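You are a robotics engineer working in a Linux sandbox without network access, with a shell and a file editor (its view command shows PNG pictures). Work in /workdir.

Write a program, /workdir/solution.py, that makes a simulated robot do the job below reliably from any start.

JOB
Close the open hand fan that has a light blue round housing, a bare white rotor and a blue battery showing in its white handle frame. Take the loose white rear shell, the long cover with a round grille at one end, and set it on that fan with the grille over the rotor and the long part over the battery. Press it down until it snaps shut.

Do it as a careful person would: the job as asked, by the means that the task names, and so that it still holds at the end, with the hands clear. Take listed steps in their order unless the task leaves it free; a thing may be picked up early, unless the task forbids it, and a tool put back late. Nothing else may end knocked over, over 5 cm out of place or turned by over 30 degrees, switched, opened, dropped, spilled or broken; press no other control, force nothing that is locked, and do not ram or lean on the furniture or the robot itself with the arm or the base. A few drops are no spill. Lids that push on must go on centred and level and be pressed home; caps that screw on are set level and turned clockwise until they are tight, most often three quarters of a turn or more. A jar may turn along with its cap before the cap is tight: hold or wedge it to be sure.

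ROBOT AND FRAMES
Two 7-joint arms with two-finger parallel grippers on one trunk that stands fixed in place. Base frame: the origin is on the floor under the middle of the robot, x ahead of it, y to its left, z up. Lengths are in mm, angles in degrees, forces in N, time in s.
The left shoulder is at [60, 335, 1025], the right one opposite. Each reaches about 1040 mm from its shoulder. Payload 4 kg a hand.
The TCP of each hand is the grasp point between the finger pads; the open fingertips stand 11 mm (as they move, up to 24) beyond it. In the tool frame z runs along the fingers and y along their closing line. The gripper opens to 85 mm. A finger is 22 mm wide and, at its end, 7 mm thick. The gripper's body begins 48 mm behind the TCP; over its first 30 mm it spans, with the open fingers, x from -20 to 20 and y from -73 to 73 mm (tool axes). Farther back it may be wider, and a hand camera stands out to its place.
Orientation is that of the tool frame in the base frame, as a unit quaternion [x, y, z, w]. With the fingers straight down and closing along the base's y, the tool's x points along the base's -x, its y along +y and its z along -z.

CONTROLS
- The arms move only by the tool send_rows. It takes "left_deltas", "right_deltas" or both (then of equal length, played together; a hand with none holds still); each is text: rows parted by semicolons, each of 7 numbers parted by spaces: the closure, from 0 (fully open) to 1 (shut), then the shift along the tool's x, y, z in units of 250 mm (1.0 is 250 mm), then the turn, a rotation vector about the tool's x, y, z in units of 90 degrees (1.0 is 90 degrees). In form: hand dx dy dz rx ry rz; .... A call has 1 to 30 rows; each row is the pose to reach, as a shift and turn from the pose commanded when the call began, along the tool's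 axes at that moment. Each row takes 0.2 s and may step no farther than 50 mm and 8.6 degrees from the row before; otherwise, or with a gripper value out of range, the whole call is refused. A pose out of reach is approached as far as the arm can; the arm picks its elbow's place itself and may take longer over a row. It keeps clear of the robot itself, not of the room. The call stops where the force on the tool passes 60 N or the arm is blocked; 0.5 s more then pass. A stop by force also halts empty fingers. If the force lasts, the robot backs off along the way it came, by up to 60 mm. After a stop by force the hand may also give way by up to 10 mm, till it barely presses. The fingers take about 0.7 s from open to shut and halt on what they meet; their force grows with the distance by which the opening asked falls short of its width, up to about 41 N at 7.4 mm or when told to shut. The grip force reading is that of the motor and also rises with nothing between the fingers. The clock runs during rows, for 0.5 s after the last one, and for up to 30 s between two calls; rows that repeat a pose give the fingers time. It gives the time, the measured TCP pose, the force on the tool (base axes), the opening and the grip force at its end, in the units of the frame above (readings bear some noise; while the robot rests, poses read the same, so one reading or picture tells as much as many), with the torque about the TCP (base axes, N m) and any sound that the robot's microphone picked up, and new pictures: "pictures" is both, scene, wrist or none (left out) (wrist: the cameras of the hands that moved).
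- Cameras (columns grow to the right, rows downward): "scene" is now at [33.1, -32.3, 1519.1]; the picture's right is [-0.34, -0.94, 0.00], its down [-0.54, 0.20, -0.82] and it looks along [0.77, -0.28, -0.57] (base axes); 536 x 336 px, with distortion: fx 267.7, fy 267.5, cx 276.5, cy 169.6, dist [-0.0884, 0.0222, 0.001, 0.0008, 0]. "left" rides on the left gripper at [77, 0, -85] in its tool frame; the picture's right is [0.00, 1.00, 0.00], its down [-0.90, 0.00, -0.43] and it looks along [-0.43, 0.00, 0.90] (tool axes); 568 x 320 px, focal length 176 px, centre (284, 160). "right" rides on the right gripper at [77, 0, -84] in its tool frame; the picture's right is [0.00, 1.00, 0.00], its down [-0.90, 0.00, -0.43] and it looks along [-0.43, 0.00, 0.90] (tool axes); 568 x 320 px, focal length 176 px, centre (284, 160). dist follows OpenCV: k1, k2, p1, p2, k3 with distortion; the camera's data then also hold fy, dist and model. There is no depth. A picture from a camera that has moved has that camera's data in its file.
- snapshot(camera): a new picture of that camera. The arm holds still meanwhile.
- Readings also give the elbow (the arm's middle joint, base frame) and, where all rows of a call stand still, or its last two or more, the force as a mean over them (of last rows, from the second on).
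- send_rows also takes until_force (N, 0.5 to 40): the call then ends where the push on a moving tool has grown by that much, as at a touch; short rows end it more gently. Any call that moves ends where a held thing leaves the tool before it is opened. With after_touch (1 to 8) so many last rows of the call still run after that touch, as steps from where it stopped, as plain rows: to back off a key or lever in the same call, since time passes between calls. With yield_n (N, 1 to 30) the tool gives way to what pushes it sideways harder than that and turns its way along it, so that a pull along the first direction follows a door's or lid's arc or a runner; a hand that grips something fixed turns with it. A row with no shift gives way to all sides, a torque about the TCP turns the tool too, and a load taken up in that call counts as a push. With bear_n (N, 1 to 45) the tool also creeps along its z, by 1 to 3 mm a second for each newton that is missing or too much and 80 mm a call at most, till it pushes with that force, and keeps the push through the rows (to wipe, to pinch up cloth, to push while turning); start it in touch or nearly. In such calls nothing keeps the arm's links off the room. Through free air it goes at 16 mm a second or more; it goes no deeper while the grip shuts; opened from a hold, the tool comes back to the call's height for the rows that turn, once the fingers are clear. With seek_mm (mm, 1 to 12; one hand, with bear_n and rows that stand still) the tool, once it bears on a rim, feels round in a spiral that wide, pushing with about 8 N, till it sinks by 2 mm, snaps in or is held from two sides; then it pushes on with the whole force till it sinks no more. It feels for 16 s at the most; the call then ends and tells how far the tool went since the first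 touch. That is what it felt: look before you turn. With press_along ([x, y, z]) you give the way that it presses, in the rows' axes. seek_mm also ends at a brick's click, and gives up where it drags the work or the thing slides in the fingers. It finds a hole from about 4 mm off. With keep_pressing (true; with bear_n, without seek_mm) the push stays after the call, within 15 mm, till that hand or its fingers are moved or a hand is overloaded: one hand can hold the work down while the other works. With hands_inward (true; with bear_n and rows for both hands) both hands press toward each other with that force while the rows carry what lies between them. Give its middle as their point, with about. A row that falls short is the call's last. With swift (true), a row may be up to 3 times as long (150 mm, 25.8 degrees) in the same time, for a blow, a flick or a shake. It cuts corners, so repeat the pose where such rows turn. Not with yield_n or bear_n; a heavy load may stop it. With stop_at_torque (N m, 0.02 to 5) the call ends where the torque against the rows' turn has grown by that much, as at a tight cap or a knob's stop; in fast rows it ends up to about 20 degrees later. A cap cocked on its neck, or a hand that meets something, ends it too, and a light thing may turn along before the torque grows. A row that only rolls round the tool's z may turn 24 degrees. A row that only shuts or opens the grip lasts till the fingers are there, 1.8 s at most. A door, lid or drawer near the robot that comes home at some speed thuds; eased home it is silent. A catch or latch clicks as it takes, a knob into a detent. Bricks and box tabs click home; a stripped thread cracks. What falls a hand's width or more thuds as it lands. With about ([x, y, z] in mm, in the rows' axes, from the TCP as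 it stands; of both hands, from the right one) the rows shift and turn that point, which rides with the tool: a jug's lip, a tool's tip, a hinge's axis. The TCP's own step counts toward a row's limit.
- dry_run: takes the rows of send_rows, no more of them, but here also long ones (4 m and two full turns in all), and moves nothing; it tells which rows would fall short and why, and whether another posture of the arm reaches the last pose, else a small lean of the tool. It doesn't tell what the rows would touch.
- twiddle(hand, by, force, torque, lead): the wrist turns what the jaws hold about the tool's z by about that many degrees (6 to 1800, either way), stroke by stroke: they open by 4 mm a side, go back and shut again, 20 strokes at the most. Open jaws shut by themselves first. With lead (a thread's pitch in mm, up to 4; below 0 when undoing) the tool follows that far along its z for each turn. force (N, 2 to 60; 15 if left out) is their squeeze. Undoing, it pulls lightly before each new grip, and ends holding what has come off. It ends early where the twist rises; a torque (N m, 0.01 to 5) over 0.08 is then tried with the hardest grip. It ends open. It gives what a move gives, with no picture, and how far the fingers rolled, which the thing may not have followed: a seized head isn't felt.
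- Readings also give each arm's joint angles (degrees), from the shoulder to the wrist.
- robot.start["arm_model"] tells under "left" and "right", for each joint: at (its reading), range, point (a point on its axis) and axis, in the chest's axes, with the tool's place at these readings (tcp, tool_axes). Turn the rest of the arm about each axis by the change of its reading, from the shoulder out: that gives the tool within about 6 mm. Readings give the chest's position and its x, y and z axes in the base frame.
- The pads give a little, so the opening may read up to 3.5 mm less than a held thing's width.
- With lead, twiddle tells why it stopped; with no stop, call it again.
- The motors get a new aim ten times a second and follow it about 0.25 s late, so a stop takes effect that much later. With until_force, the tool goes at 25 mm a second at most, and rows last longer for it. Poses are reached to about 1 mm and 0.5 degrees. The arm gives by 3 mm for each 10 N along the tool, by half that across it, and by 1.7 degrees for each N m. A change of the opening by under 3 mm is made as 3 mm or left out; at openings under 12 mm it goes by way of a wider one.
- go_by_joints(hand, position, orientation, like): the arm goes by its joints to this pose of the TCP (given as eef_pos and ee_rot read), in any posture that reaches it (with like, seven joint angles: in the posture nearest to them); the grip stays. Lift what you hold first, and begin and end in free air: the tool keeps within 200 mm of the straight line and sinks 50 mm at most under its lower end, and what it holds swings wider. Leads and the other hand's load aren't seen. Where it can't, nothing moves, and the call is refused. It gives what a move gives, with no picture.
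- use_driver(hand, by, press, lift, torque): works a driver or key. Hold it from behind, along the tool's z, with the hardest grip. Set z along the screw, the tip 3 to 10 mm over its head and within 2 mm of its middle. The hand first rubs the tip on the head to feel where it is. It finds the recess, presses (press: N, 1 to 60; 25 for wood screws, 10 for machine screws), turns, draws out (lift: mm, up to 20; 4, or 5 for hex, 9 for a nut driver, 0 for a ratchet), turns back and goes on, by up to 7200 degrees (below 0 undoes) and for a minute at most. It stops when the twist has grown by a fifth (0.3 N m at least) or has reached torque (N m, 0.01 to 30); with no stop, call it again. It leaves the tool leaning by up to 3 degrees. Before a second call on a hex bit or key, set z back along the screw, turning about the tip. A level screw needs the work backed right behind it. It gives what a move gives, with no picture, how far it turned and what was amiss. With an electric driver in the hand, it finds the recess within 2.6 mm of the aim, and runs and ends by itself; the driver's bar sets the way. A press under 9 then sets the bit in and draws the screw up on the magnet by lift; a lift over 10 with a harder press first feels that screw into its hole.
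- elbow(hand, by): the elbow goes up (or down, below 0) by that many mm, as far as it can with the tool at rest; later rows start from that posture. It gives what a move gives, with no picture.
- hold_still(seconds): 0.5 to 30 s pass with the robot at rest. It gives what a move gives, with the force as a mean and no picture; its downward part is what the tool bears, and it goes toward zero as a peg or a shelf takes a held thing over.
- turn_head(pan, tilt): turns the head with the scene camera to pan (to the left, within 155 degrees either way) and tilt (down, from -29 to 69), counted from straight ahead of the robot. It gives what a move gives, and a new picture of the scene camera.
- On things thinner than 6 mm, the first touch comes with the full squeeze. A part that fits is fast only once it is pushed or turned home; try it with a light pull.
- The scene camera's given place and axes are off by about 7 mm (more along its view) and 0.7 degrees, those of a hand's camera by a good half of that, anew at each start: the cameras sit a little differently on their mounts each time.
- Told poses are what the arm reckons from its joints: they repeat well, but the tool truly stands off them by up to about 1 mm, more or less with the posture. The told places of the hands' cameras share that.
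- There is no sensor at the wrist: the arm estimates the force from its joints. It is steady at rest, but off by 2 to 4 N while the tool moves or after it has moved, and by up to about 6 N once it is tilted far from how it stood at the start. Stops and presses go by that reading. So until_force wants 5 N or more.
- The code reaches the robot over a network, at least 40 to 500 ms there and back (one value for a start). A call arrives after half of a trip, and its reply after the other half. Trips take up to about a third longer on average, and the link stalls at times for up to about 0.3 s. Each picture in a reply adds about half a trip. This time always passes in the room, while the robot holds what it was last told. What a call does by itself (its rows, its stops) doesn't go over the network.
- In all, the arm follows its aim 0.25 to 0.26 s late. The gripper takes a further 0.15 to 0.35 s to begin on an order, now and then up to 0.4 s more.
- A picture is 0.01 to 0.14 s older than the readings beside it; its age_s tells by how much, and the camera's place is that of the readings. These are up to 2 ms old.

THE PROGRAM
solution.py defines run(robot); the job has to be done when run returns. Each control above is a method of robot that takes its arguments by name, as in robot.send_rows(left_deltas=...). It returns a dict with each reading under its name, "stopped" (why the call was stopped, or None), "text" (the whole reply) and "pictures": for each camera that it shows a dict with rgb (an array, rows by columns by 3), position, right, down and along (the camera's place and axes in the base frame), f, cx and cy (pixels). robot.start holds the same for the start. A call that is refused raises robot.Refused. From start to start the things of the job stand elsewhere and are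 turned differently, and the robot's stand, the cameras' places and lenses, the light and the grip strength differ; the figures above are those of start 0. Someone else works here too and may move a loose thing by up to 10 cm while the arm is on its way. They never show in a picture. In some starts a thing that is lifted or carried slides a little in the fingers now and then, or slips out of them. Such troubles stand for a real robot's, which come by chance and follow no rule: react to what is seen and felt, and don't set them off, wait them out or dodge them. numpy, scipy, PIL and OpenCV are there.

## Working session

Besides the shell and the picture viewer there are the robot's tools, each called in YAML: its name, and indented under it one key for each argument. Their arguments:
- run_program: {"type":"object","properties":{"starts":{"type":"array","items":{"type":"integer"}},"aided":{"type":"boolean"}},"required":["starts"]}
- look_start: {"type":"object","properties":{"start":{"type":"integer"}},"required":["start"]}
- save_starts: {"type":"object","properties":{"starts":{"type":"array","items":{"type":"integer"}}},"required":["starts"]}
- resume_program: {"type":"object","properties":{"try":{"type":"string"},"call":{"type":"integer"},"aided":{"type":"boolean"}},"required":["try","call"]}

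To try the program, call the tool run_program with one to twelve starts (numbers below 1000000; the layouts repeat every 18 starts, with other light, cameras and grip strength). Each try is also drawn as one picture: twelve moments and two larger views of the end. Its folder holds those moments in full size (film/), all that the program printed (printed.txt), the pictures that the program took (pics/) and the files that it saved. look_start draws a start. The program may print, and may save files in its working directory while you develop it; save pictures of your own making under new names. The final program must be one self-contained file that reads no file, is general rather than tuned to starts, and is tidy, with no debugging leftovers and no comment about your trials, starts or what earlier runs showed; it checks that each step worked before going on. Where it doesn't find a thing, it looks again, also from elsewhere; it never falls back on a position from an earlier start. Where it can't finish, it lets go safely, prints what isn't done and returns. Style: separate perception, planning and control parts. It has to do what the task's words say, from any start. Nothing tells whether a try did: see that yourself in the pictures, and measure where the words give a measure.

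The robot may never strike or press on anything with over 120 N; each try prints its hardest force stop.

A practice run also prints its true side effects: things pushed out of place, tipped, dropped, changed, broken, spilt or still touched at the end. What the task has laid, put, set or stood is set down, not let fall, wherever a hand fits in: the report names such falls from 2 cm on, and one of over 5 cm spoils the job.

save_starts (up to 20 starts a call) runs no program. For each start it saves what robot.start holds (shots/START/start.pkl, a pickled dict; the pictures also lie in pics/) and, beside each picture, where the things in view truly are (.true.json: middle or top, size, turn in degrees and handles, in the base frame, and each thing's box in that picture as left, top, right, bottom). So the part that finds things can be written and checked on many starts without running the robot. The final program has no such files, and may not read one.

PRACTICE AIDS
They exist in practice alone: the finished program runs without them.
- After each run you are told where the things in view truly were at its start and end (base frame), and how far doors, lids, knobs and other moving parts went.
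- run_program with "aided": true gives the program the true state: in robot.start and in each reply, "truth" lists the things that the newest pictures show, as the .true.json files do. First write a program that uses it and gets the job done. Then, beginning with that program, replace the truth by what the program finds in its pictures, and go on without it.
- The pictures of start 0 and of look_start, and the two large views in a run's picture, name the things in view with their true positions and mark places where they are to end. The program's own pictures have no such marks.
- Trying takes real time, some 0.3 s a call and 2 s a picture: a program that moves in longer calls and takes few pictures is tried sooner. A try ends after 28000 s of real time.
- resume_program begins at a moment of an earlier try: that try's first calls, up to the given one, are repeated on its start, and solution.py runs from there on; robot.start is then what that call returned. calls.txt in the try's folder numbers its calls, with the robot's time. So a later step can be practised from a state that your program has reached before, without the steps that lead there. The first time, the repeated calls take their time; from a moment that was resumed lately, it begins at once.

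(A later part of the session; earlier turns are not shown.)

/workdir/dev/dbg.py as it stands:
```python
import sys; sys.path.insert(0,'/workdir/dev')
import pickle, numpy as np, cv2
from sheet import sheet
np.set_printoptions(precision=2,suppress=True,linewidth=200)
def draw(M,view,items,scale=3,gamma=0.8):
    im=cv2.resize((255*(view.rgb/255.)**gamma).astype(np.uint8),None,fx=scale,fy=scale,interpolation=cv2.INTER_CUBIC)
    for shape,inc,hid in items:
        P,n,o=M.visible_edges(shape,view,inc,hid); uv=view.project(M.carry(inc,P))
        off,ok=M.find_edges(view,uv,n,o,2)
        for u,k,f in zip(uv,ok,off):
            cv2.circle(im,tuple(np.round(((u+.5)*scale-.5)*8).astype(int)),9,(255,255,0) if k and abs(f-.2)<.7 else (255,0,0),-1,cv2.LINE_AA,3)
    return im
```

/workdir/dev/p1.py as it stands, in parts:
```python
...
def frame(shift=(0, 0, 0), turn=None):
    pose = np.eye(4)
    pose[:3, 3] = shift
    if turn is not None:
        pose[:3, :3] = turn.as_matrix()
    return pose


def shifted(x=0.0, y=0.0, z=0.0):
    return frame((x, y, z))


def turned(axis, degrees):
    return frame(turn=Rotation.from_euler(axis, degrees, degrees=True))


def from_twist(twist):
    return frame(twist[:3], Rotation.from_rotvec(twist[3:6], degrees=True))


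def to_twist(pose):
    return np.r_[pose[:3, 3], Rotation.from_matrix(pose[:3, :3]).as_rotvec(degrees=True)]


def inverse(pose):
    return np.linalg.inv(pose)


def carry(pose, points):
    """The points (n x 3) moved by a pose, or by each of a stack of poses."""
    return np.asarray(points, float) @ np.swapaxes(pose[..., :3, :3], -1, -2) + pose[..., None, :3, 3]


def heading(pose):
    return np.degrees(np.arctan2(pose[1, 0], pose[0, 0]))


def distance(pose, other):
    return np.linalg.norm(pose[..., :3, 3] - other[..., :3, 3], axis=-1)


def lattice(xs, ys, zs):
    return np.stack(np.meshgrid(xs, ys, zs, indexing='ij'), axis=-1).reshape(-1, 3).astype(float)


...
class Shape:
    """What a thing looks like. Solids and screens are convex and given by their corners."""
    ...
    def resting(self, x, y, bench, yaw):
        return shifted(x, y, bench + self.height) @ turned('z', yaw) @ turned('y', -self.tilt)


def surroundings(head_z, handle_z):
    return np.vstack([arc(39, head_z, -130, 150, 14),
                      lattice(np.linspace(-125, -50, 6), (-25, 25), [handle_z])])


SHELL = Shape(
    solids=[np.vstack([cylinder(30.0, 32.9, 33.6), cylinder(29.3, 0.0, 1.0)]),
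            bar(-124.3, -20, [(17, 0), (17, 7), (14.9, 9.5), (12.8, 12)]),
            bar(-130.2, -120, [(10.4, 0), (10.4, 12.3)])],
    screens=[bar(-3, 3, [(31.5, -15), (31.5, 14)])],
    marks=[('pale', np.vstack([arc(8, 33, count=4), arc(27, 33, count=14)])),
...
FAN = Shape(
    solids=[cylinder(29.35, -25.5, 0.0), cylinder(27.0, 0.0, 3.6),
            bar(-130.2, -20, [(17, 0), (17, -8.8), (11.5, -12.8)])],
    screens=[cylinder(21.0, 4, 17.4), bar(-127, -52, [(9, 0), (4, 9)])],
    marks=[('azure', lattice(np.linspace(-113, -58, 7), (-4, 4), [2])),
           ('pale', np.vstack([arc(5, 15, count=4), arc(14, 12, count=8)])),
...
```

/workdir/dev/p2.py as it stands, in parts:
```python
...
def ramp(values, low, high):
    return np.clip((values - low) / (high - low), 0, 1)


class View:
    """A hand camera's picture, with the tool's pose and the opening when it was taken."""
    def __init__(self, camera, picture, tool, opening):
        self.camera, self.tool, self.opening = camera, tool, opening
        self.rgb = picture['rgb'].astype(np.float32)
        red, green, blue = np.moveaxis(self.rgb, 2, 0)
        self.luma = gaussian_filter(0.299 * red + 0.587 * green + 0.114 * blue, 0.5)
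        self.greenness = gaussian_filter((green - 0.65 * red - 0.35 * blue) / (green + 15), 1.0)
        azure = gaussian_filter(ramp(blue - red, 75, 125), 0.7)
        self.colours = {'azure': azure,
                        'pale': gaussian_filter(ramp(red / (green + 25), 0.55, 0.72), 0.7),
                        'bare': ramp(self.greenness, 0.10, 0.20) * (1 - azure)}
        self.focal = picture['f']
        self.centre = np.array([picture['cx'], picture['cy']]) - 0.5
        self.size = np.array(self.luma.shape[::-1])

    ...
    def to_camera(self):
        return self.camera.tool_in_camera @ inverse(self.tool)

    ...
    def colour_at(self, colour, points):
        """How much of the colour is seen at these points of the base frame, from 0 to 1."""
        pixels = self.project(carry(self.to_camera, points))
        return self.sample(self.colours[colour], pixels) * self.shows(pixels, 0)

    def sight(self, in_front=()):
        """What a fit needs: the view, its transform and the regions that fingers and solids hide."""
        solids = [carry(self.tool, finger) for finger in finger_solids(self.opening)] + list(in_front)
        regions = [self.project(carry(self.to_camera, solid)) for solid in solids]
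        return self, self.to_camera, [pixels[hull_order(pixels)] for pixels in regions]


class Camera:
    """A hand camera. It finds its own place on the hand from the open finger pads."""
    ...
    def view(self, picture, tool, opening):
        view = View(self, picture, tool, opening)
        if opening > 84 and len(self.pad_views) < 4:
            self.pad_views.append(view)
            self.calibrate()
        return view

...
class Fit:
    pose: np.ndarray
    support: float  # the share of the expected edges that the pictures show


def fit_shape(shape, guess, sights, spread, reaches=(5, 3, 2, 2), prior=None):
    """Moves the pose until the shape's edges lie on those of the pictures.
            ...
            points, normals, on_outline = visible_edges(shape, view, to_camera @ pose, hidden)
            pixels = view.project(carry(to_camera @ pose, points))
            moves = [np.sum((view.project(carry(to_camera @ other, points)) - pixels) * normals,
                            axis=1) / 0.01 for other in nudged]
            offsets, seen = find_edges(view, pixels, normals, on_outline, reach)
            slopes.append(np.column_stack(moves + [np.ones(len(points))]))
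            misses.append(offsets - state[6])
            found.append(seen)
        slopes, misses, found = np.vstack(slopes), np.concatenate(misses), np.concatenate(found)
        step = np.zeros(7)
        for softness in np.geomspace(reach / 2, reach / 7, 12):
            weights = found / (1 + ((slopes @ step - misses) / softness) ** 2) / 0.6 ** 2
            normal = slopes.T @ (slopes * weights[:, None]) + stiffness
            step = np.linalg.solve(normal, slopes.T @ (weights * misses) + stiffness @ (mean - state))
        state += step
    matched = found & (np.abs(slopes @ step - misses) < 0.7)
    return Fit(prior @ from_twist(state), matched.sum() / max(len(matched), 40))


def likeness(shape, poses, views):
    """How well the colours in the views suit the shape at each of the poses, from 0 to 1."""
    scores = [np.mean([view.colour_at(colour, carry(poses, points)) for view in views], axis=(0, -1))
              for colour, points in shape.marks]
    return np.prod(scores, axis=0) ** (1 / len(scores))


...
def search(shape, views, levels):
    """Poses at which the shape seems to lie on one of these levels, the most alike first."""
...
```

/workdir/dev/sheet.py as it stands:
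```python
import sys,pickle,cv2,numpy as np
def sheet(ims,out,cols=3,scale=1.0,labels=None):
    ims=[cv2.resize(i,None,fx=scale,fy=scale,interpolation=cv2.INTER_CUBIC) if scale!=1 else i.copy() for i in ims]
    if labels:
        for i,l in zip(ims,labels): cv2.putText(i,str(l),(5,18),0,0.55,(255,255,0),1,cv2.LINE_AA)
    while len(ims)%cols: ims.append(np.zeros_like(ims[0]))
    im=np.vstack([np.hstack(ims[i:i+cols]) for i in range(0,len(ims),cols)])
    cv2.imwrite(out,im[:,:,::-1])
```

```bash
cd /workdir/dev && python3 - <<'E'
s=open('p2.py').read()
s=s.replace("""        self.colours = {'azure': azure,
                        'pale': gaussian_filter(ramp(red / (green + 25), 0.55, 0.72), 0.7),
""","""        redness = red / (green + 25)
        self.colours = {'azure': azure,
                        'pale': gaussian_filter(ramp(redness, 0.55, 0.72) * ramp(redness, 1.15, 1.0), 0.7),
""")
s=s.replace("""    support: float  # the share of the expected edges that the pictures show
""","""    support: float  # the share of the expected edges that is seen, in the view that shows least
""")
s=s.replace("""        slopes, misses, found = np.vstack(slopes), np.concatenate(misses), np.concatenate(found)
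""","""        breaks = np.cumsum([len(part) for part in found])[:-1]
        slopes, misses, found = np.vstack(slopes), np.concatenate(misses), np.concatenate(found)
""")
s=s.replace("""    return Fit(prior @ from_twist(state), matched.sum() / max(len(matched), 40))
""","""    support = min(part.sum() / max(len(part), 30) for part in np.split(matched, breaks))
    return Fit(prior @ from_twist(state), support)
""")
s+='''

def find(shape, views, levels):
    """The poses of the things in the views that match the shape in both colour and outline."""
    sights = [view.sight() for view in views]
    fits = [fit_shape(shape, pose, sights, (5, 5, 5, 1, 1, 4), (3, 2, 2)) for pose in search(shape, views, levels)]
    return [fit.pose for fit in fits if fit.support > 0.5 and likeness(shape, fit.pose, views) > 0.78]


def follow_up(shape, pose, sights, spread):
    """The best fit near the pose where the shape was last seen."""
    about_middle = [shifted(-30) @ turned('z', turn) @ shifted(30) for turn in (0, -4, 4)]
    fits = [fit_shape(shape, pose @ turn, sights, spread, prior=pose) for turn in about_middle]
    return max(fits, key=lambda fit: fit.support)


@dataclass
class Scene:
    fan: np.ndarray
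    shell: np.ndarray
    views: list
'''
open('p2.py','w').write(s)
E
cat > p3.py <<'E'


# ======================================================================== planning

DOWN = frame(turn=Rotation.from_quat([0, 1, 0, 0]))
SHOULDERS = {'left': (60, 335, 1025), 'right': (60, -335, 1025)}
WRIST_BEHIND_TCP = 310
EASY_STRETCH = 690     # from shoulder to wrist
STRIP_TIP = (29.6, -13.2)  # y and z of the tips of the shell's two latch strips
HAND_CORNERS = np.vstack([lattice((57, 77, 97), (-20, 0, 20), (-105, -85, -65)),
                          lattice((-12, 12), (-56, 56), (-10, 11)),
                          lattice((-20, 20), (-78, 78), (-78, -48))])
LOOKOUTS = [(670, 0, 140), (730, 70, 150), (600, -70, 150), (670, 230, 150), (670, -230, 150)]


def lookout_poses(x, y, half_gap):
    """Poses from which the two hand cameras look down on the bench side by side."""
    return {side: shifted(x, y + sign * half_gap, 1020) @ turned('y', -12) @ DOWN
            for side, sign in (('left', 1), ('right', -1))}


def parking_pose(side):
    return shifted(500, 400 if side == 'left' else -400, 1050) @ DOWN


def tool_at(x, z, lean, tips, azimuth=0.0):
    """The tool in a part's frame, with the fingertips, so far beyond the TCP, at (x, 0, z)."""
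    return shifted(x, 0, z) @ turned('z', azimuth) @ turned('y', -lean) @ DOWN @ shifted(z=-tips)


PINCH = tool_at(-90, -6, 20, 23.2)
PRESSES = [tool_at(-45, 16, 20, 24), tool_at(-14, 37.5, 20, 24)]


@dataclass
class Grip:
    """A grip round the shell's head, turned to one side so that the pads miss the latch strips."""
    side: str
    sign: int
    lean: float

    @property
    def tool(self):
        return tool_at(0, 8, self.lean, 19.3, 27 * self.sign)


def stretch(side, tool):
    return np.linalg.norm(carry(tool, [(0, 0, -WRIST_BEHIND_TCP)])[0] - SHOULDERS[side])


def crowding(tool, views):
    """The share of the hand's corners at which no view looks through to the bare bench."""
    corners = carry(tool, HAND_CORNERS)
    return np.mean(np.max([view.colour_at('bare', corners) for view in views], axis=0) < 0.5)


def grip_cost(grip, scene):
    tools = [scene.shell @ grip.tool, scene.fan @ grip.tool]
    longest = max(stretch(grip.side, tool) for tool in tools + [scene.fan @ PRESSES[0]])
    crowded = sum(crowding(tool, scene.views) for tool in tools)
    return max(longest - EASY_STRETCH, 0) / 10 + longest / 200 + 8 * crowded + abs(grip.lean - 30) / 8


def choose_grip(scene):
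    """The hand and grip that reach both parts most easily and with most room."""
    grips = [Grip(*choice) for choice in itertools.product(SHOULDERS, (1, -1), (15, 30, 36, 42))]
    return min(grips, key=lambda grip: grip_cost(grip, scene))


def entry_path(sign):
    """Poses of the shell in the fan's frame that lead its two latch strips into their slots.

    The slots leave hardly any play. So the shell, rolled a little, lowers one strip outside the
    fan's rim and leans it on the rim; this brings the other strip just outside the opposite rim,
    where it drops in as the shell rolls level.
    """
    keys = [(2, 5, 4), (2, -2, 4), (2, -2, 4), (-1.2, -2, 4), (-1.2, -2, 4),
            (-1.8, -2.3, -0.5), (-1.8, -4.5, 0), (0, -5.5, 0), (0, -5.5, 0)]
    counts = (4, 1, 5, 1, 8, 3, 3, 1)
    steps = keys[:1] + [step for first, last, count in zip(keys, keys[1:], counts)
                        for step in np.linspace(first, last, count + 1)[1:]]
    tip_y, tip_z = STRIP_TIP
    return [shifted(0, sign * (tip_y + out), up) @ turned('x', -sign * roll) @ shifted(0, -sign * tip_y, -tip_z)
            for out, up, roll in steps]


# ======================================================================== control

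OPEN = 85.0
HOLDING_WIDTH = 55.0
UP = np.array([0.0, 0.0, 1.0])


class Setback(Exception):
    """A step did not work out; the job has to be taken up again from a fresh look."""


class Hand:
    """One arm with its gripper and its camera."""

    def __init__(self, robot, side):
        self.robot, self.side = robot, side
        self.reply = robot.start
        self.width = OPEN
        self.snapped = False
        self.camera = Camera(robot.start['pictures'][side], self.pose, self.opening)

    @property
    def pose(self):
        return frame(self.reply[f'{self.side}_eef_pos'], Rotation.from_quat(self.reply[f'{self.side}_ee_rot']))

    @property
    def opening(self):
        return self.reply[f'{self.side}_opening']

    @property
    def lift_force(self):
        return self.reply[f'{self.side}_contact_force'][2]

    @property
    def holds_shell(self):
        return self.width == HOLDING_WIDTH and self.opening > HOLDING_WIDTH + 1

    def send(self, twists, **options):
        """Plays rows given as twists from the commanded pose; tells whether they ran to their end."""
        rows = '; '.join(' '.join(f'{value:.6f}' for value in (1 - self.width / OPEN, *twist[:3] / 250, *twist[3:] / 90))
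                         for twist in twists)
        self.reply = self.robot.send_rows(**{f'{self.side}_deltas': rows}, **options)
        self.snapped |= 'snap' in (self.reply.get('heard') or '')
        return not self.reply['stopped']

    def glide(self, twist, step, **options):
        count = int(np.ceil(max(np.linalg.norm(twist[:3]) / step, np.linalg.norm(twist[3:]) / 6, 1)))
        if count < 30:
            return self.send([twist * min(k / count, 1) for k in range(1, count + 2)], **options)
        half = from_twist(twist / 2)
        return (self.glide(twist / 2, step, **options)
                and self.glide(to_twist(inverse(half) @ from_twist(twist)), step, **options))

    def reach(self, goal, step=30.0, **options):
        """Goes to a pose in a straight line; tells whether nothing stopped it."""
        return self.glide(to_twist(inverse(self.pose) @ goal), step, **options)

    def move(self, goal, step=30.0, **options):
        """Goes to a pose that has to be reached."""
        if not self.reach(goal, step, **options) or distance(self.pose, goal) > 5:
            raise Setback(f'the {self.side} hand did not get where it had to go')

    def shift(self, offset, step=12.0, **options):
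        """Shifts the commanded pose by an offset in the base frame."""
        return self.glide(np.r_[self.pose[:3, :3].T @ offset, 0, 0, 0], step, **options)

    def play(self, poses, **options):
        return self.send([to_twist(inverse(self.pose) @ pose) for pose in poses], **options)

    def set_width(self, width):
        self.width = width
        self.send([np.zeros(6)] * 3)

    def bear_down(self, force):
        self.send([np.zeros(6)] * 8, bear_n=force, press_along=list(self.pose[:3, :3].T @ -UP))

    def look(self):
        picture = self.robot.snapshot(camera=self.side)['pictures'][self.side]
        return self.camera.view(picture, self.pose, self.opening)


class Job:
    """The steps of the job, and what is known between them."""

    def __init__(self, robot):
        self.hands = {side: Hand(robot, side) for side in SHOULDERS}
        self.hand = None   # the hand at work
        self.bench = None  # the height of the bench top
        self.fan = None    # where the fan was last seen
        self.home = None   # where the shell was last seen lying on the bench
        self.held = None   # the shell in the tool's frame

    def attempt(self):
        scene = self.survey()
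        grip = choose_grip(scene)
        self.hand = self.hands[grip.side]
        for side, hand in self.hands.items():
            if side != grip.side:
                hand.reach(parking_pose(side), 45)
        self.fan = self.measure('fan', FAN, scene.fan, grip).pose
        self.pick(scene.shell, grip)
        self.set_on_fan(grip)
        self.square_up()
        self.press()

    def survey(self):
        """Finds the fan and the shell with both hand cameras, from further places if need be."""
        fan = shell = None
        for lookout in LOOKOUTS:
            for side, pose in sorted(lookout_poses(*lookout).items(), reverse=lookout[1] < 0):
                self.hands[side].reach(pose, 45)
            views = [hand.look() for hand in self.hands.values()]
            for fan in find(FAN, views, np.arange(600, 950, 8))[:1]:
                self.bench = fan[2, 3] - FAN.height
            if fan is not None:
                shell = min(find(SHELL, views, [self.bench]), key=lambda pose: distance(pose, fan), default=None)
            if shell is not None:
                return Scene(fan, shell, views)
        raise Setback('the fan was not found' if fan is None else 'the shell was not found')

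    def measure(self, name, shape, pose, grip):
        """Measures a part from two places on the way down to it, and stays just above it."""
        self.hand.move(shifted(z=65) @ pose @ grip.tool @ shifted(z=-55), 40)
        views = [self.hand.look()]
        pose = self.confirm(name, follow_up(shape, level(shape, pose), [views[0].sight()], (6, 6, 2, .3, .3, 3))).pose
        self.hand.move(shifted(z=45) @ pose @ grip.tool)
        views.append(self.hand.look())
        fit = follow_up(shape, level(shape, pose), [view.sight() for view in views], (8, 8, 8, .3, .3, 5))
        return self.confirm(name, fit)

    @staticmethod
    def confirm(name, fit):
        if fit.support < 0.5:
            raise Setback(f'the {name} is not where it was expected')
        return fit

    def pick(self, shell, grip):
        hand = self.hand
        hand.shift(60 * UP, 30)
        shell = self.measure('shell', SHELL, shell, grip).pose
        hand.move(shell @ grip.tool, 8, until_force=8)
        fit = fit_shape(SHELL, shell, [hand.look().sight()], (1, 1, .4, .1, .1, .5), (3, 2, 2))
        self.home = self.confirm('shell', fit).pose
        self.held = inverse(hand.pose) @ self.home
        hand.set_width(HOLDING_WIDTH)
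        self.check_hold()
        hand.shift(15 * UP, 8)
        self.check_hold()

    def check_hold(self):
        if not self.hand.holds_shell:
            raise Setback('the shell is not in the hand')

    def carry_to(self, shell, step, **options):
        self.hand.move(shell @ inverse(self.held), step, **options)
        self.check_hold()

    def hover(self):
        """Holds the shell over the fan and measures both anew."""
        views = []
        for height in (42, 30):
            self.carry_to(self.fan @ shifted(z=height), 20)
            views.append(self.hand.look())
            fit = fit_shape(SHELL, views[-1].tool @ self.held, [views[-1].sight()], (1, 1, 1, 1, 1, 1))
            self.held = inverse(views[-1].tool) @ self.confirm('shell', fit).pose
        sights = [view.sight([carry(view.tool @ self.held, solid) for solid in SHELL.solids]) for view in views]
        self.fan = self.confirm('fan', follow_up(FAN, self.fan, sights, (3, 3, .2, .1, .1, 3))).pose

    def set_on_fan(self, grip):
        hand = self.hand
        hand.shift((self.fan[2, 3] + 42 - (hand.pose @ self.held)[2, 3]) * UP)
        for _ in range(4):
            self.hover()
            path = [self.fan @ pose for pose in entry_path(grip.sign)]
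            self.carry_to(path[0], 6)
            free_force = hand.lift_force
            hand.play([pose @ inverse(self.held) for pose in path[1:]])
            self.check_hold()
            gap = (inverse(path[-1]) @ hand.pose @ self.held)[2, 3]
            if gap + 0.5 * (hand.lift_force - free_force) < 1.8:
                hand.shift(-7 * self.fan[:3, 2], 1)
                hand.set_width(75)
                hand.shift(45 * UP, 10)
                return
            hand.shift(20 * self.fan[:3, 2], 5)
        raise Setback('the latch strips did not go into their slots')

    def square_up(self):
        """Lines the two handles up by pinching both at once, so that the shell's tail drops in."""
        hand = self.hand
        views = [hand.look()]
        hand.width = 60
        hand.move(self.fan @ shifted(z=66) @ PINCH)
        views.append(hand.look())
        fit = follow_up(COVERED, self.fan, [view.sight() for view in views], (3, 3, 1, .5, .5, 3))
        self.fan = self.confirm('covered fan', fit).pose
        hand.move(self.fan @ PINCH, 8, until_force=8)
        hand.set_width(30)
        pinched = hand.opening
        hand.set_width(55)
        hand.shift(45 * UP, 10)
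        if not 32 < pinched < 37:
            raise Setback('the shell does not lie in line with the fan')

    def press(self):
        hand = self.hand
        hand.width = 0
        for spot in PRESSES:
            hand.move(shifted(z=12) @ self.fan @ spot, 12)
            if not hand.shift(-22 * UP, 2, until_force=5):
                for force in (20, 28, 35, 42):
                    hand.bear_down(force)
                    if hand.snapped:
                        return
            hand.shift(45 * UP, 10)
        raise Setback('the shell did not snap shut')

    def withdraw(self):
        """Sets the shell down if it is still held, and lifts the hand clear."""
        hand = self.hand
        if hand is None:
            return
        if hand.holds_shell:
            now = hand.pose @ self.held
            over_fan = self.fan[2, 3] + 42
            if distance(now, self.home) > 30:
                hand.shift(max(over_fan - now[2, 3], 0) * UP)
                hand.reach(shifted(z=over_fan - self.home[2, 3]) @ self.home @ inverse(self.held), 20)
            hand.reach(shifted(z=-2) @ self.home @ inverse(self.held), 5, until_force=5)
        if hand.width >= HOLDING_WIDTH:
            hand.set_width(OPEN)
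        hand.shift(max(self.bench + 200 - hand.pose[2, 3], 0) * UP, 20)
        hand.set_width(OPEN)
        self.hand = None


def run(robot):
    job = Job(robot)
    for _ in range(ATTEMPTS):
        try:
            job.attempt()
            print('The shell has snapped shut on the fan.')
            return
        except (Setback, robot.Refused) as setback:
            print(f'Setback: {setback}.')
        finally:
            job.withdraw()
    print('Not done: the fan is not closed.')
E
python3 - <<'E'
s=open('/workdir/dev/p1.py').read()
s+='''COVERED = Shape(
    solids=[solid + (0, 0, 2.5) for solid in SHELL.solids] + FAN.solids,
    height=FAN.height, tilt=FAN.tilt)
'''
s=s.replace('''@ turned('y', -self.tilt)

''','''@ turned('y', -self.tilt)

    def settled(self, pose):
        """The pose with the tilt that the shape has when it lies on the bench."""
        return self.resting(*pose[:2, 3], pose[2, 3] - self.height, heading(pose))

''')
open('/workdir/dev/p1.py','w').write(s)
s=open('/workdir/dev/p3.py').read()
s=s.replace('level(shape, pose)','shape.settled(pose)').replace('OPEN = 85.0\n','ATTEMPTS = 3\nOPEN = 85.0\n')
open('/workdir/dev/p3.py','w').write(s)
E
cat > tail.py <<'E'


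# ---- development only
import pickle, sys
np.set_printoptions(precision=1, suppress=True, linewidth=200)
_log, _fits, _job = [], [], []
def _where():
    f = sys._getframe(2); names = []
    while f:
        if 'self' in f.f_locals and isinstance(f.f_locals['self'], Job): names.append(f.f_code.co_name)
        f = f.f_back
    return '.'.join(reversed([n for n in names if n not in ('attempt', 'confirm', 'carry_to')]))
def _p(p): return np.r_[p[:3, 3], Rotation.from_matrix(p[:3, :3]).as_euler('ZYX', degrees=True)]
_look = Hand.look
def _look2(self):
    r = self.robot.snapshot(camera=self.side); pic = r['pictures'][self.side]
    v = self.camera.view(pic, self.pose, self.opening); j = _job[0]
    _log.append(dict(tag=_where(), side=self.side, pic=pic, tool=self.pose, opening=self.opening, cal=self.camera.tool_in_camera, fan=j.fan, held=j.held, truth=r.get('truth'), t=r.get('t')))
    return v
Hand.look = _look2
_send = Hand.send
def _send2(self, twists, **o):
    ok = _send(self, twists, **o); j = _job[0]
    rel = to_twist(inverse(j.fan) @ self.pose @ j.held) if j.held is not None and self.width == HOLDING_WIDTH else self.pose[:3, 3]
    print('  ', round(self.reply['t'], 1), _where(), self.side[0], rel, 'F', np.array(self.reply[f'{self.side}_contact_force']), 'o', self.opening, self.reply[f'{self.side}_grip_force'], (self.reply['stopped'] or '')[:60], self.reply.get('heard') or '')
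    return ok
Hand.send = _send2
_confirm = Job.confirm
def _confirm2(name, fit):
    j = _job[0]; ref = None
    if name != 'shell' and j.fan is not None: ref = j.fan
    if name == 'shell' and j.hand.width == HOLDING_WIDTH: ref = j.hand.pose @ j.held
    print('FIT', _where(), name, _p(fit.pose), round(fit.support, 2), '' if ref is None else to_twist(inverse(ref) @ fit.pose))
    _log[-1].setdefault('fits', []).append((name, fit.pose, fit.support))
    return _confirm(name, fit)
Job.confirm = staticmethod(_confirm2)
_choose = choose_grip
def choose_grip(scene):
    g = _choose(scene); print('SCENE', _p(scene.fan), _p(scene.shell), g, round(grip_cost(g, scene), 2)); return g
_init = Job.__init__
def _init2(self, robot):
    _job.append(self); _init(self, robot)
Job.__init__ = _init2
_run = run
def run(robot):
    import io, contextlib
    buf = io.StringIO()
    try:
        with contextlib.redirect_stdout(buf): _run(robot)
    finally:
        open('trace.txt', 'w').write(buf.getvalue())
        pickle.dump((_log, robot.start['pictures']), open('log.pkl', 'wb'))
        print('\n'.join(l for l in buf.getvalue().splitlines() if not l.startswith(('  ', 'FIT', 'SCENE'))))
E
cat > build.sh <<'E'
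cd /workdir/dev; cat p1.py p2.py p3.py > main.py; cat main.py tail.py > ../solution.py; python3 -c "import ast;ast.parse(open('../solution.py').read())"
E
sh build.sh
cat > t9.py <<'E'
from dbg import *
from main import *
for s in (18,21,23,24,29,30):
    log,truth=pickle.load(open(f'../runs/018_start{s}/log.pkl','rb'))
    cams={log[i][1]:Camera(*log[i][2:]) for i in (0,1)}
    V=[cams[l[1]].view(*l[2:]) for l in log[2:4]]
    fan=find(FAN,V,np.arange(600,950,8)); shell=find(SHELL,V,[fan[0][2,3]-FAN.height]); sc=Scene(fan[0],shell[0],V)
    print(s,len(fan),len(shell),fan[0][:3,3],shell[0][:3,3],choose_grip(sc))
    for side in SHOULDERS:
        for sg in (1,-1):
            g=Grip(side,sg,30); print('   ',side,sg,[round(stretch(side,p@g.tool)) for p in (sc.shell,sc.fan)],round(stretch(side,sc.fan@PRESSES[0])),[round(crowding(p@g.tool,V),2) for p in (sc.shell,sc.fan)],round(grip_cost(g,sc),2))
E
python3 t9.py
```

```text
18 1 1 [ 834.02 -119.44  794.28] [780.36  68.73 777.92] Grip(side='right', sign=1, lean=30)
    left 1 [641, 800] 740 [np.float64(0.02), np.float64(0.0)] 15.16
    left -1 [576, 705] 740 [np.float64(0.0), np.float64(0.02)] 8.85
    right 1 [635, 610] 615 [np.float64(0.02), np.float64(0.0)] 3.36
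    right -1 [725, 655] 615 [np.float64(0.0), np.float64(0.02)] 7.3
21 1 1 [836.2  -20.75 791.09] [783.45 168.91 774.67] Grip(side='left', sign=-1, lean=30)
    left 1 [598, 743] 689 [np.float64(0.0), np.float64(0.02)] 9.22
    left -1 [555, 662] 689 [np.float64(0.0), np.float64(0.02)] 3.63
    right 1 [693, 644] 660 [np.float64(0.0), np.float64(0.02)] 3.99
    right -1 [794, 707] 660 [np.float64(0.0), np.float64(0.02)] 14.58
23 1 1 [835.83 -68.67 791.83] [781.59 120.2  775.2 ] Grip(side='right', sign=1, lean=30)
    left 1 [619, 771] 714 [np.float64(0.02), np.float64(0.02)] 12.33
    left -1 [564, 682] 714 [np.float64(0.02), np.float64(0.05)] 6.48
    right 1 [664, 627] 638 [np.float64(0.02), np.float64(0.02)] 3.69
    right -1 [758, 681] 638 [np.float64(0.02), np.float64(0.05)] 11.2
24 1 1 [837.31 -73.5  789.45] [785.06 117.57 771.95] Grip(side='right', sign=1, lean=30)
    left 1 [620, 773] 716 [np.float64(0.0), np.float64(0.0)] 12.19
    left -1 [567, 686] 716 [np.float64(0.0), np.float64(0.05)] 6.58
    right 1 [666, 627] 639 [np.float64(0.0), np.float64(0.0)] 3.33
    right -1 [762, 682] 639 [np.float64(0.0), np.float64(0.05)] 11.37
29 1 1 [ 837.35 -119.17  790.76] [783.    70.12 777.09] Grip(side='right', sign=1, lean=30)
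    left 1 [642, 805] 746 [np.float64(0.0), np.float64(0.05)] 15.89
    left -1 [578, 711] 746 [np.float64(0.0), np.float64(0.02)] 9.48
    right 1 [638, 615] 621 [np.float64(0.0), np.float64(0.05)] 3.56
    right -1 [728, 660] 621 [np.float64(0.0), np.float64(0.02)] 7.58
30 1 1 [ 786.1  -119.45  791.15] [733.12  70.24 775.56] Grip(side='right', sign=1, lean=30)
    left 1 [603, 766] 704 [np.float64(0.02), np.float64(0.0)] 11.64
    left -1 [532, 666] 704 [np.float64(0.05), np.float64(0.02)] 5.48
    right 1 [595, 563] 569 [np.float64(0.02), np.float64(0.0)] 3.16
    right -1 [688, 611] 569 [np.float64(0.05), np.float64(0.02)] 4.0
```

```bash
cd /workdir/dev && python3 - <<'E'
s=open('p3.py').read()
s=s.replace("""            for side, pose in sorted(lookout_poses(*lookout).items(), reverse=lookout[1] < 0):
                self.hands[side].reach(pose, 45)
            views = [hand.look() for hand in self.hands.values()]
""","""            views = self.look_from(lookout_poses(*lookout))
""")
s=s.replace("""    def survey(self):
""","""    def look_from(self, poses):
        \"\"\"A view of each hand from its pose; the hand that makes room for the other goes first.\"\"\"
        leftward = sum(poses[side][1, 3] - hand.pose[1, 3] for side, hand in self.hands.items()) > 0
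        for side in ('left', 'right') if leftward else ('right', 'left'):
            self.hands[side].reach(poses[side], 45)
        return [hand.look() for hand in self.hands.values()]

    def survey(self):
""")
open('p3.py','w').write(s)
E
sh build.sh
```

```text
(no output)
```

run_program:
  starts: [2,3]

```text
start 2: the program ran to its end; ended at 82 s after 51 calls; force stops 0; side effects: none; picture: runs/019_start2/film.png
truly, at the start (base frame, mm): handle frame middle [786.0, -72.0, 781.0], turned -88.0 degrees; battery cell middle [751.0, -73.0, 777.0], turned -88.0 degrees; packed fan box middle [810.0, -255.0, 799.0], turned -90.0 degrees; rear shell middle [733.0, 120.0, 779.0], turned -90.0 degrees; fan rotor middle [836.0, -70.0, 796.0], turned to 0.0 degrees (shut 0.0, open 360.0); box lid middle [810.0, -411.0, 881.0], turned to 100.0 degrees (shut 0.0, open 170.0); open hand fan middle [838.0, -70.0, 776.0], turned -88.0 degrees; empty fan box middle [810.0, -365.0, 799.0], turned -90.0 degrees; driver lever middle [831.0, 303.0, 802.0], turned to -0.0 degrees (shut 0.0, open 7.0); electric screwdriver middle [822.0, 300.0, 778.0], turned -71.0 degrees
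truly, at the end (base frame, mm): handle frame middle [786.0, -72.0, 781.0], turned -88.0 degrees; fan rotor middle [836.0, -70.0, 796.0], turned to 0.0 degrees (shut 0.0, open 360.0); motor lead middle [802.0, -74.0, 787.0]; motor plug middle [793.0, -65.0, 784.0], turned -88.0 degrees; fan button middle [801.0, -89.0, 780.0], slid to -0.0 (shut 0.0, open 1.0); open hand fan middle [838.0, -70.0, 776.0], turned -88.0 degrees; battery cell middle [751.0, -73.0, 777.0], turned -88.0 degrees; charger switch middle [969.0, -112.0, 787.0], turned to -0.0 degrees (shut 0.0, open 20.0); packed fan box middle [810.0, -255.0, 799.0], turned -90.0 degrees; cell charger middle [995.0, -90.0, 780.0], turned -90.0 degrees; rear shell middle [732.0, 117.0, 779.0], turned -87.0 degrees; rubber stamp middle [970.0, -235.0, 798.0], turned -90.0 degrees; second left small parts cabinet drawer middle [1075.0, -235.0, 935.0], slid to 0.0 (shut 0.0, open 125.0); top left small parts cabinet drawer middle [1075.0, -235.0, 1008.0], slid to 0.0 (shut 0.0, open 125.0); cell charger cord middle [1066.0, -50.0, 769.0]; cell charger plug middle [1112.0, -10.0, 830.0], turned -90.0 degrees
truly, parts that move: fan rotor turns from 0 (shut) to 360 (open) degrees: 0 at the start, 0 to 0 on the way, 0 at the end; box lid turns from 0 (shut) to 170 (open) degrees: 100 at the start, 100 to 100 on the way, 100 at the end; driver lever turns from 0 (shut) to 7 (open) degrees: -0 at the start, -0 to -0 on the way, -0 at the end; charger switch turns from 0 (shut) to 20 (open) degrees: -0 at the start, -0 to -0 on the way, -0 at the end; top left small parts cabinet drawer slides from 0 (shut) to 125 (open) mm: 0 at the start, 0 to 0 on the way, 0 at the end; second left small parts cabinet drawer slides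 from 0 (shut) to 125 (open) mm: 0 at the start, 0 to 0 on the way, 0 at the end; third left small parts cabinet drawer slides from 0 (shut) to 125 (open) mm: 0 at the start, 0 to 0 on the way, 0 at the end; bottom left small parts cabinet drawer slides from 0 (shut) to 125 (open) mm: 0 at the start, 0 to 0 on the way, 0 at the end
Setback: the shell is not where it was expected.
Setback: the fan is not where it was expected.
Setback: the fan is not where it was expected.
Not done: the fan is not closed.

start 3: the program ran to its end; ended at 72 s after 43 calls; force stops 0; side effects: none; picture: runs/019_start3/film.png
truly, at the start (base frame, mm): handle frame middle [786.0, -22.0, 781.0], turned -88.0 degrees; rear shell middle [733.0, 170.0, 779.0], turned -90.0 degrees; box lid middle [746.0, -361.0, 881.0], turned to 100.0 degrees (shut 0.0, open 170.0); driver lever middle [831.0, 353.0, 802.0], turned to -0.0 degrees (shut 0.0, open 7.0); packed fan box middle [746.0, -205.0, 799.0], turned -90.0 degrees; electric screwdriver middle [822.0, 350.0, 778.0], turned -71.0 degrees; battery cell middle [751.0, -23.0, 777.0], turned -88.0 degrees; empty fan box middle [746.0, -315.0, 799.0], turned -90.0 degrees
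truly, at the end (base frame, mm): handle frame middle [794.0, -26.0, 781.0], turned -88.0 degrees; rear shell middle [794.0, -26.0, 793.0], turned -88.0 degrees; open hand fan middle [847.0, -24.0, 776.0], turned -88.0 degrees; packed fan box middle [746.0, -205.0, 799.0], turned -90.0 degrees; charger switch middle [969.0, -62.0, 787.0], turned to -0.0 degrees (shut 0.0, open 20.0); rubber stamp middle [906.0, -185.0, 798.0], turned -90.0 degrees; cell charger middle [995.0, -40.0, 780.0], turned -90.0 degrees; box lid middle [746.0, -361.0, 881.0], turned to 100.0 degrees (shut 0.0, open 170.0); second left small parts cabinet drawer middle [1075.0, -185.0, 935.0], slid to 0.0 (shut 0.0, open 125.0); top left small parts cabinet drawer middle [1075.0, -185.0, 1008.0], slid to 0.0 (shut 0.0, open 125.0); empty fan box middle [746.0, -315.0, 799.0], turned -90.0 degrees; cell charger cord middle [1066.0, 0.0, 769.0]; third left small parts cabinet drawer middle [1075.0, -185.0, 862.0], slid to 0.0 (shut 0.0, open 125.0); cell charger plug middle [1112.0, 40.0, 830.0], turned -90.0 degrees; bottom left small parts cabinet drawer middle [1075.0, -185.0, 789.0], slid to 0.0 (shut 0.0, open 125.0); air speed tester middle [1054.0, 192.0, 778.0], turned -90.0 degrees
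truly, parts that move: box lid turns from 0 (shut) to 170 (open) degrees: 100 at the start, 100 to 100 on the way, 100 at the end; driver lever turns from 0 (shut) to 7 (open) degrees: -0 at the start, -0 to -0 on the way, -0 at the end; fan rotor turns from 0 (shut) to 360 (open) degrees: 0 at the start, -0.2 to 0 on the way, -0.1 at the end; top left small parts cabinet drawer slides from 0 (shut) to 125 (open) mm: 0 at the start, 0 to 0 on the way, 0 at the end; second left small parts cabinet drawer slides from 0 (shut) to 125 (open) mm: 0 at the start, 0 to 0 on the way, 0 at the end; top second small parts cabinet drawer slides from 0 (shut) to 125 (open) mm: 0 at the start, 0 to 0 on the way, 0 at the end; charger switch turns from 0 (shut) to 20 (open) degrees: -0 at the start, -0 to -0 on the way, -0 at the end; third left small parts cabinet drawer slides from 0 (shut) to 125 (open) mm: 0 at the start, 0 to 0 on the way, 0 at the end
The shell has snapped shut on the fan.
```

```bash
cd /workdir && cut -c1-190 runs/019_start2/trace.txt; echo; cut -c1-190 runs/019_start3/trace.txt
```

```text
   1.8 survey.look_from r [ 669.9 -139.4 1019.4] F [-0.3  0.  -0.5] o 85.2 0.1  
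   3.9 survey.look_from l [ 670.1  140.  1019.3] F [-0.5  0.4 -1.2] o 85.2 0.0  
SCENE [840.6 -70.9 788.3   2.2  -7.1  -0.2] [785.4 120.4 770.4   0.4  -6.    0.1] Grip(side='right', sign=1, lean=30) 3.34
   8.6  l [ 500.9  401.3 1049.3] F [ 0.6  0.4 -0.8] o 85.2 0.1  
   10.9 measure r [799.6 -88.5 921.2] F [-0.3 -1.2 -0.9] o 85.2 0.0  
FIT measure fan [840.4 -65.4 781.2   2.1  -7.5  -0.1] 0.79 
   13.0 measure r [828.9 -70.7 849.5] F [-0.3 -0.8 -0.3] o 85.2 0.1  
FIT measure fan [837.  -70.4 789.    1.7  -7.8  -0.3] 0.72 
   15.2 pick r [828.5 -70.5 910.2] F [ 0.2 -1.3 -1.2] o 85.2 0.1  
   17.2 pick.measure r [745.2 103.7 903.6] F [ 1.3 -1.8  0.1] o 85.2 0.1  
FIT pick.measure shell [785.4 120.2 773.6   0.   -6.3   0. ] 0.99 
   19.1 pick.measure r [774.3 115.5 842.1] F [-0.1 -1.7 -1. ] o 85.2 0.0  
FIT pick.measure shell [783.7 119.7 774.6   0.4  -5.7   0.2] 0.98 
   22.2 pick r [772.4 114.9 799.1] F [-0.3 -2.  -0.3] o 85.2 0.1  
FIT pick shell [784.6 120.  773.5   0.4  -6.    0.2] 0.78 
   24.8 pick r [-48.3 191.9  -8.4   0.3   1.7  -1.3] F [ 0.6 -1.8 -0.2] o 57.2 7.2  
   26.1 pick r [-45.9 191.4   5.8   0.3   1.7  -1.4] F [-0.2 -1.4 -0.2] o 57.2 6.5  
   27.9 set_on_fan r [-40.1 191.2  49.7   0.2   1.7  -1.5] F [-0.3 -0.7 -1.8] o 57.2 6.8  
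   30.8 set_on_fan.hover r [-0.4 -0.8 41.3  0.   0.   0.1] F [-1.3 -2.2  0.3] o 57.2 6.2  
FIT set_on_fan.hover shell [831.1 -71.1 831.7   2.5  -9.3   0.1] 0.11 [ 0.3 -0.   1.8  0.5 -1.5  0.6]
Setback: the shell is not where it was expected.
   32.2 withdraw r [-0.3 -0.3 42.8 -0.1 -0.1  0.1] F [ 0.5 -2.   0.1] o 57.2 6.5  
   35.2 withdraw r [-39.4 192.1  49.4   0.3   1.6  -1.4] F [ 0.6 -2.4 -0.3] o 57.2 6.1  
   38.7 withdraw r [-48.5 191.8  -8.2   0.4   1.5  -1.5] F [ 0.2 -1.4  2.8] o 57.2 6.4  
   40.6 withdraw r [771.9 115.4 796.3] F [ 0.3 -1.2  0.1] o 85.2 0.0  
   43.3 withdraw r [771.8 115.  959.9] F [-0.8 -0.7 -0.8] o 85.2 0.0  
   44.7 withdraw r [771.9 114.7 959.7] F [-0.7 -0.5 -1. ] o 85.2 0.0  
   47.1 survey.look_from r [ 670.8 -139.8 1019.9] F [ 1.   0.1 -0.6] o 85.2 0.0  
   49.5 survey.look_from l [ 671.1  140.2 1018.2] F [ 0.5  2.  -1.2] o 85.2 0.1  
SCENE [840.3 -71.5 788.6   2.1  -6.9  -0.1] [786.5 120.1 771.3   3.1  -6.   -0.1] Grip(side='right', sign=1, lean=30) 3.34
   53.9  l [ 499.9  399.7 1050.1] F [ 0.2  1.5 -1.9] o 85.2 0.1  
   56.3 measure r [799.2 -89.7 922. ] F [ 0.3 -3.  -0.2] o 85.2 0.0  
FIT measure fan [842.6 -65.8 781.9   2.2  -7.5  -0.1] 0.82 [ 4.7  4.4 -7.8  0.2  0.2  0.5]
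   58.2 measure r [830.6 -69.8 850. ] F [-0.1 -0.8  0.3] o 85.2 0.1  
FIT measure fan [836.4 -70.7 790.3   1.7  -7.9  -0.2] 0.39 [-0.4 -0.3  1.4 -0.  -0.2 -0.1]
Setback: the fan is not where it was expected.
   59.9 withdraw r [830.6 -70.  849.9] F [ 0.1 -0.9  0.3] o 85.2 0.1  
   62.0 withdraw r [830.7 -69.7 958.6] F [-0.8 -1.9 -1. ] o 85.2 0.1  
   63.3 withdraw r [831.  -70.4 959.2] F [ 0.5 -2.3 -1.3] o 85.2 0.1  
   65.7 survey.look_from r [ 670.1 -138.8 1021.5] F [ 0.  -0.3 -0.9] o 85.2 0.0  
   68.0 survey.look_from l [ 669.1  139.8 1019. ] F [-0.8  1.8 -1.5] o 85.2 0.0  
SCENE [840.7 -71.2 788.4   1.9  -6.8  -0.4] [786.2 120.5 772.3   3.1  -6.2   0. ] Grip(side='right', sign=1, lean=30) 3.33
   72.7  l [ 500.6  401.  1048.7] F [0.4 0.4 1.1] o 85.2 0.0  
   75.2 measure r [799.1 -89.8 920.8] F [ 1.  -0.8 -1.2] o 85.2 0.1  
FIT measure fan [840.8 -66.1 781.5   2.1  -7.6  -0.1] 0.81 [ 2.9  4.2 -7.9  0.2  0.2  0.3]
   77.0 measure r [829.4 -70.8 849.3] F [ 0.8 -1.2  0.2] o 85.2 0.1  
FIT measure fan [836.4 -70.9 790.    1.5  -7.9  -0.2] 0.5 [-0.4 -0.5  1.1 -0.  -0.2 -0.2]
Setback: the fan is not where it was expected.
   78.8 withdraw r [829.3 -70.9 849.5] F [ 0.9 -1.1  0.4] o 85.2 0.1  
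   80.9 withdraw r [829.5 -70.3 959.2] F [ 0.3 -2.8 -0.4] o 85.2 0.0  
   82.2 withdraw r [829.5 -70.5 959.4] F [ 0.2 -2.9 -0.4] o 85.2 0.2  
Not done: the fan is not closed.

   2.1 survey.look_from r [ 670.  -139.1 1019.5] F [-1.3  0.1 -0.4] o 85.1 0.1  
   3.9 survey.look_from l [ 670.4  139.7 1019.6] F [ 0.4 -0.2 -0.8] o 85.1 0.0  
SCENE [837.5 -20.  790.1   2.   -6.4   0.1] [784.1 170.5 772.7   0.3  -5.9   0.7] Grip(side='left', sign=-1, lean=30) 3.64
   8.1  r [ 499.3 -400.4 1050.2] F [ 0.   0.8 -0.1] o 85.1 0.1  
   10.3 measure l [794.5  -4.8 923.8] F [0.  0.1 0.8] o 85.1 0.1  
FIT measure fan [837.4 -20.8 789.    2.4  -7.4   0. ] 0.95 
   11.9 measure l [825.7 -17.1 857.3] F [ 0.9 -0.3 -0.5] o 85.1 0.0  
FIT measure fan [836.6 -20.4 790.1   2.5  -7.5   0.3] 0.94 
   13.4 pick l [825.5 -16.8 917.4] F [-0.1 -0.7 -0.6] o 85.1 0.1  
   15.6 pick.measure l [743.2 186.6 906.4] F [0.5 0.1 0.4] o 85.1 0.0  
FIT pick.measure shell [783.9 169.6 773.4   0.2  -6.1  -0. ] 0.99 
   17.2 pick.measure l [773.3 173.2 842.1] F [ 2.2  1.1 -0.1] o 85.1 0.0  
FIT pick.measure shell [783.  169.9 774.5  -0.1  -5.5  -0.2] 0.98 
   19.9 pick l [772.1 174.9 798.5] F [ 0.4 -0.2 -0.6] o 85.1 0.1  
FIT pick shell [784.  169.4 774.1   0.   -6.   -0.1] 0.86 
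   22.4 pick l [-45.9 191.9  -9.9  -0.5   1.5  -2.5] F [0.9 0.  2. ] o 57.8 6.2  
   23.6 pick l [-44.1 192.1   3.7  -0.5   1.5  -2.4] F [ 0.4 -0.9 -1.8] o 57.1 6.3  
   25.2 set_on_fan l [-38.2 192.2  47.5  -0.5   1.5  -2.4] F [ 1.6 -0.1 -0.2] o 57.1 6.2  
   28.2 set_on_fan.hover l [ 0.1 -0.  41.6 -0.1 -0.1  0.2] F [ 0.7 -0.2  0.1] o 57.1 6.0  
FIT set_on_fan.hover shell [832.  -20.2 830.7   3.2  -8.3   0. ] 0.74 [ 0.7  0.6 -0.8  0.  -0.6  0.5]
   29.6 set_on_fan.hover l [ 0.  -0.6 30.   0.1 -0.3 -0.3] F [ 0.4  0.3 -1.6] o 59.1 11.3  
FIT set_on_fan.hover shell [833.1 -21.1 820.2   2.2  -7.1   0.6] 0.78 [ 0.5  0.3  0.4  0.2  0.6 -0. ]
FIT set_on_fan.hover fan [836.5 -20.4 790.1   2.5  -7.5   0.3] 0.96 [-0.1  0.1  0.   0.   0.   0. ]
   31.0 set_on_fan l [-0.3 -2.6 21.2  4.   0.3  0.2] F [1.6 0.4 0.2] o 59.7 13.3  
   36.9 set_on_fan l [ 0.1 -0.1  6.7 -0.  -0.2 -0.1] F [0.  0.5 0.4] o 59.7 13.3  
   39.1 set_on_fan l [ 0.5 -0.1  2.1 -0.1 -0.3 -0.1] F [0.6 1.  4.6] o 59.7 13.1  
   40.9 set_on_fan l [822.6 -16.5 814.5] F [ 1.5  1.6 -0.1] o 75.6 0.1  
   42.7 set_on_fan l [822.7 -16.2 859.8] F [ 1.8 -0.1 -0.9] o 75.6 0.1  
   44.6 square_up l [729.  -25.7 859.3] F [0.8 0.  0.6] o 60.4 0.0  
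FIT square_up covered fan [834.  -20.5 790.5   2.   -8.5  -0.1] 0.75 [-2.4 -0.1  0.8 -0.4 -1.  -0.5]
   48.4 square_up l [733.9 -23.8 790.8] F [ 0.4  0.6 -0.1] o 60.4 0.1  
   50.0 square_up l [734.  -23.7 791. ] F [0.5 0.4 0. ] o 34.0 17.3  
   51.6 square_up l [-92.2   1.2 -12.2   3.1   9.8  27.4] F [ 0.5  0.5 -0.2] o 55.1 0.0  
   53.4 square_up l [-85.2   0.7  32.4   2.9   9.7  27.4] F [ 0.7 -0.6 -1.4] o 55.1 0.0  
   55.0 press l [775.2 -21.9 832.1] F [ 1.2 -0.1  0.3] o 0.0 22.7  
   57.2 press l [775.7 -22.7 822.9] F [0.6 0.  2.4] o 0.0 20.1 stopped in row 8 (left hand): the force on the tool changed  
   59.4 press l [777.6 -24.  821.8] F [-4.4  2.6 18.8] o 0.0 19.9  
   61.6 press l [779.6 -24.9 821.6] F [-6.6  3.3 27.5] o 0.0 20.1  
   64.3 press l [781.2 -25.5 822.3] F [-2.1  1.2  4.1] o 0.0 20.0 stopped in row 8 (left hand): the arm was blocked; the comma 
   67.0 press l [786.1 -26.7 820.8] F [-1.4  0.7  3.6] o 0.0 19.7 stopped in row 8 (left hand): the arm was blocked; the comma snap
The shell has snapped shut on the fan.
   69.4 withdraw l [787.1 -27.5 958.9] F [ 1.9 -1.2  1.1] o 0.0 22.6  
   71.8 withdraw l [787.1 -26.8 959.1] F [ 1.6 -1.4  0.5] o 85.1 0.2  
```

```bash
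cd /workdir/dev && cat > ov.py <<'E'
from dbg import *
import main as M
from main import *
import glob
class Cam: pass
def load(run):
    d=sorted(glob.glob(f'/workdir/runs/{run}*'))[0]
    log,pics=pickle.load(open(d+'/log.pkl','rb'))
    for e in log:
        c=Cam(); c.tool_in_camera=e['cal']; e['view']=View(c,e['pic'],e['tool'],e['opening'])
    return log
def picture(e,scale=2):
    v=e['view']; items=[]
    for name,pose,sup in e.get('fits',[]):
        shape={'fan':FAN,'shell':SHELL,'covered fan':COVERED}[name]
        front=[carry(v.tool@e['held'],s) for s in SHELL.solids] if name=='fan' and 'hover' in e['tag'] else []
        items.append((shape,v.to_camera@pose,v.sight(front)[2]))
    return draw(M,v,items,scale)
if __name__=='__main__':
    log=load(sys.argv[1]); idx=[int(a) for a in sys.argv[2:]]
    if not idx:
        for i,e in enumerate(log): print(i,e['tag'],e['side'],[(n,round(s,2)) for n,p,s in e.get('fits',[])])
    else: sheet([picture(log[i]) for i in idx],'a.png',2 if len(idx)>1 else 1,1.0,[f"{i} {log[i]['tag']}" for i in idx])
E
python3 ov.py 019_start2; python3 ov.py 019_start2 2 3 6 7
```

```text
0 survey.look_from left []
1 survey.look_from right []
2 measure right [('fan', np.float64(0.79))]
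3 measure right [('fan', np.float64(0.72))]
4 pick.measure right [('shell', np.float64(0.99))]
5 pick.measure right [('shell', np.float64(0.98))]
6 pick right [('shell', np.float64(0.78))]
7 set_on_fan.hover right [('shell', np.float64(0.11))]
8 survey.look_from left []
9 survey.look_from right []
10 measure right [('fan', np.float64(0.82))]
11 measure right [('fan', np.float64(0.39))]
12 survey.look_from left []
13 survey.look_from right []
14 measure right [('fan', np.float64(0.81))]
15 measure right [('fan', np.float64(0.5))]
```

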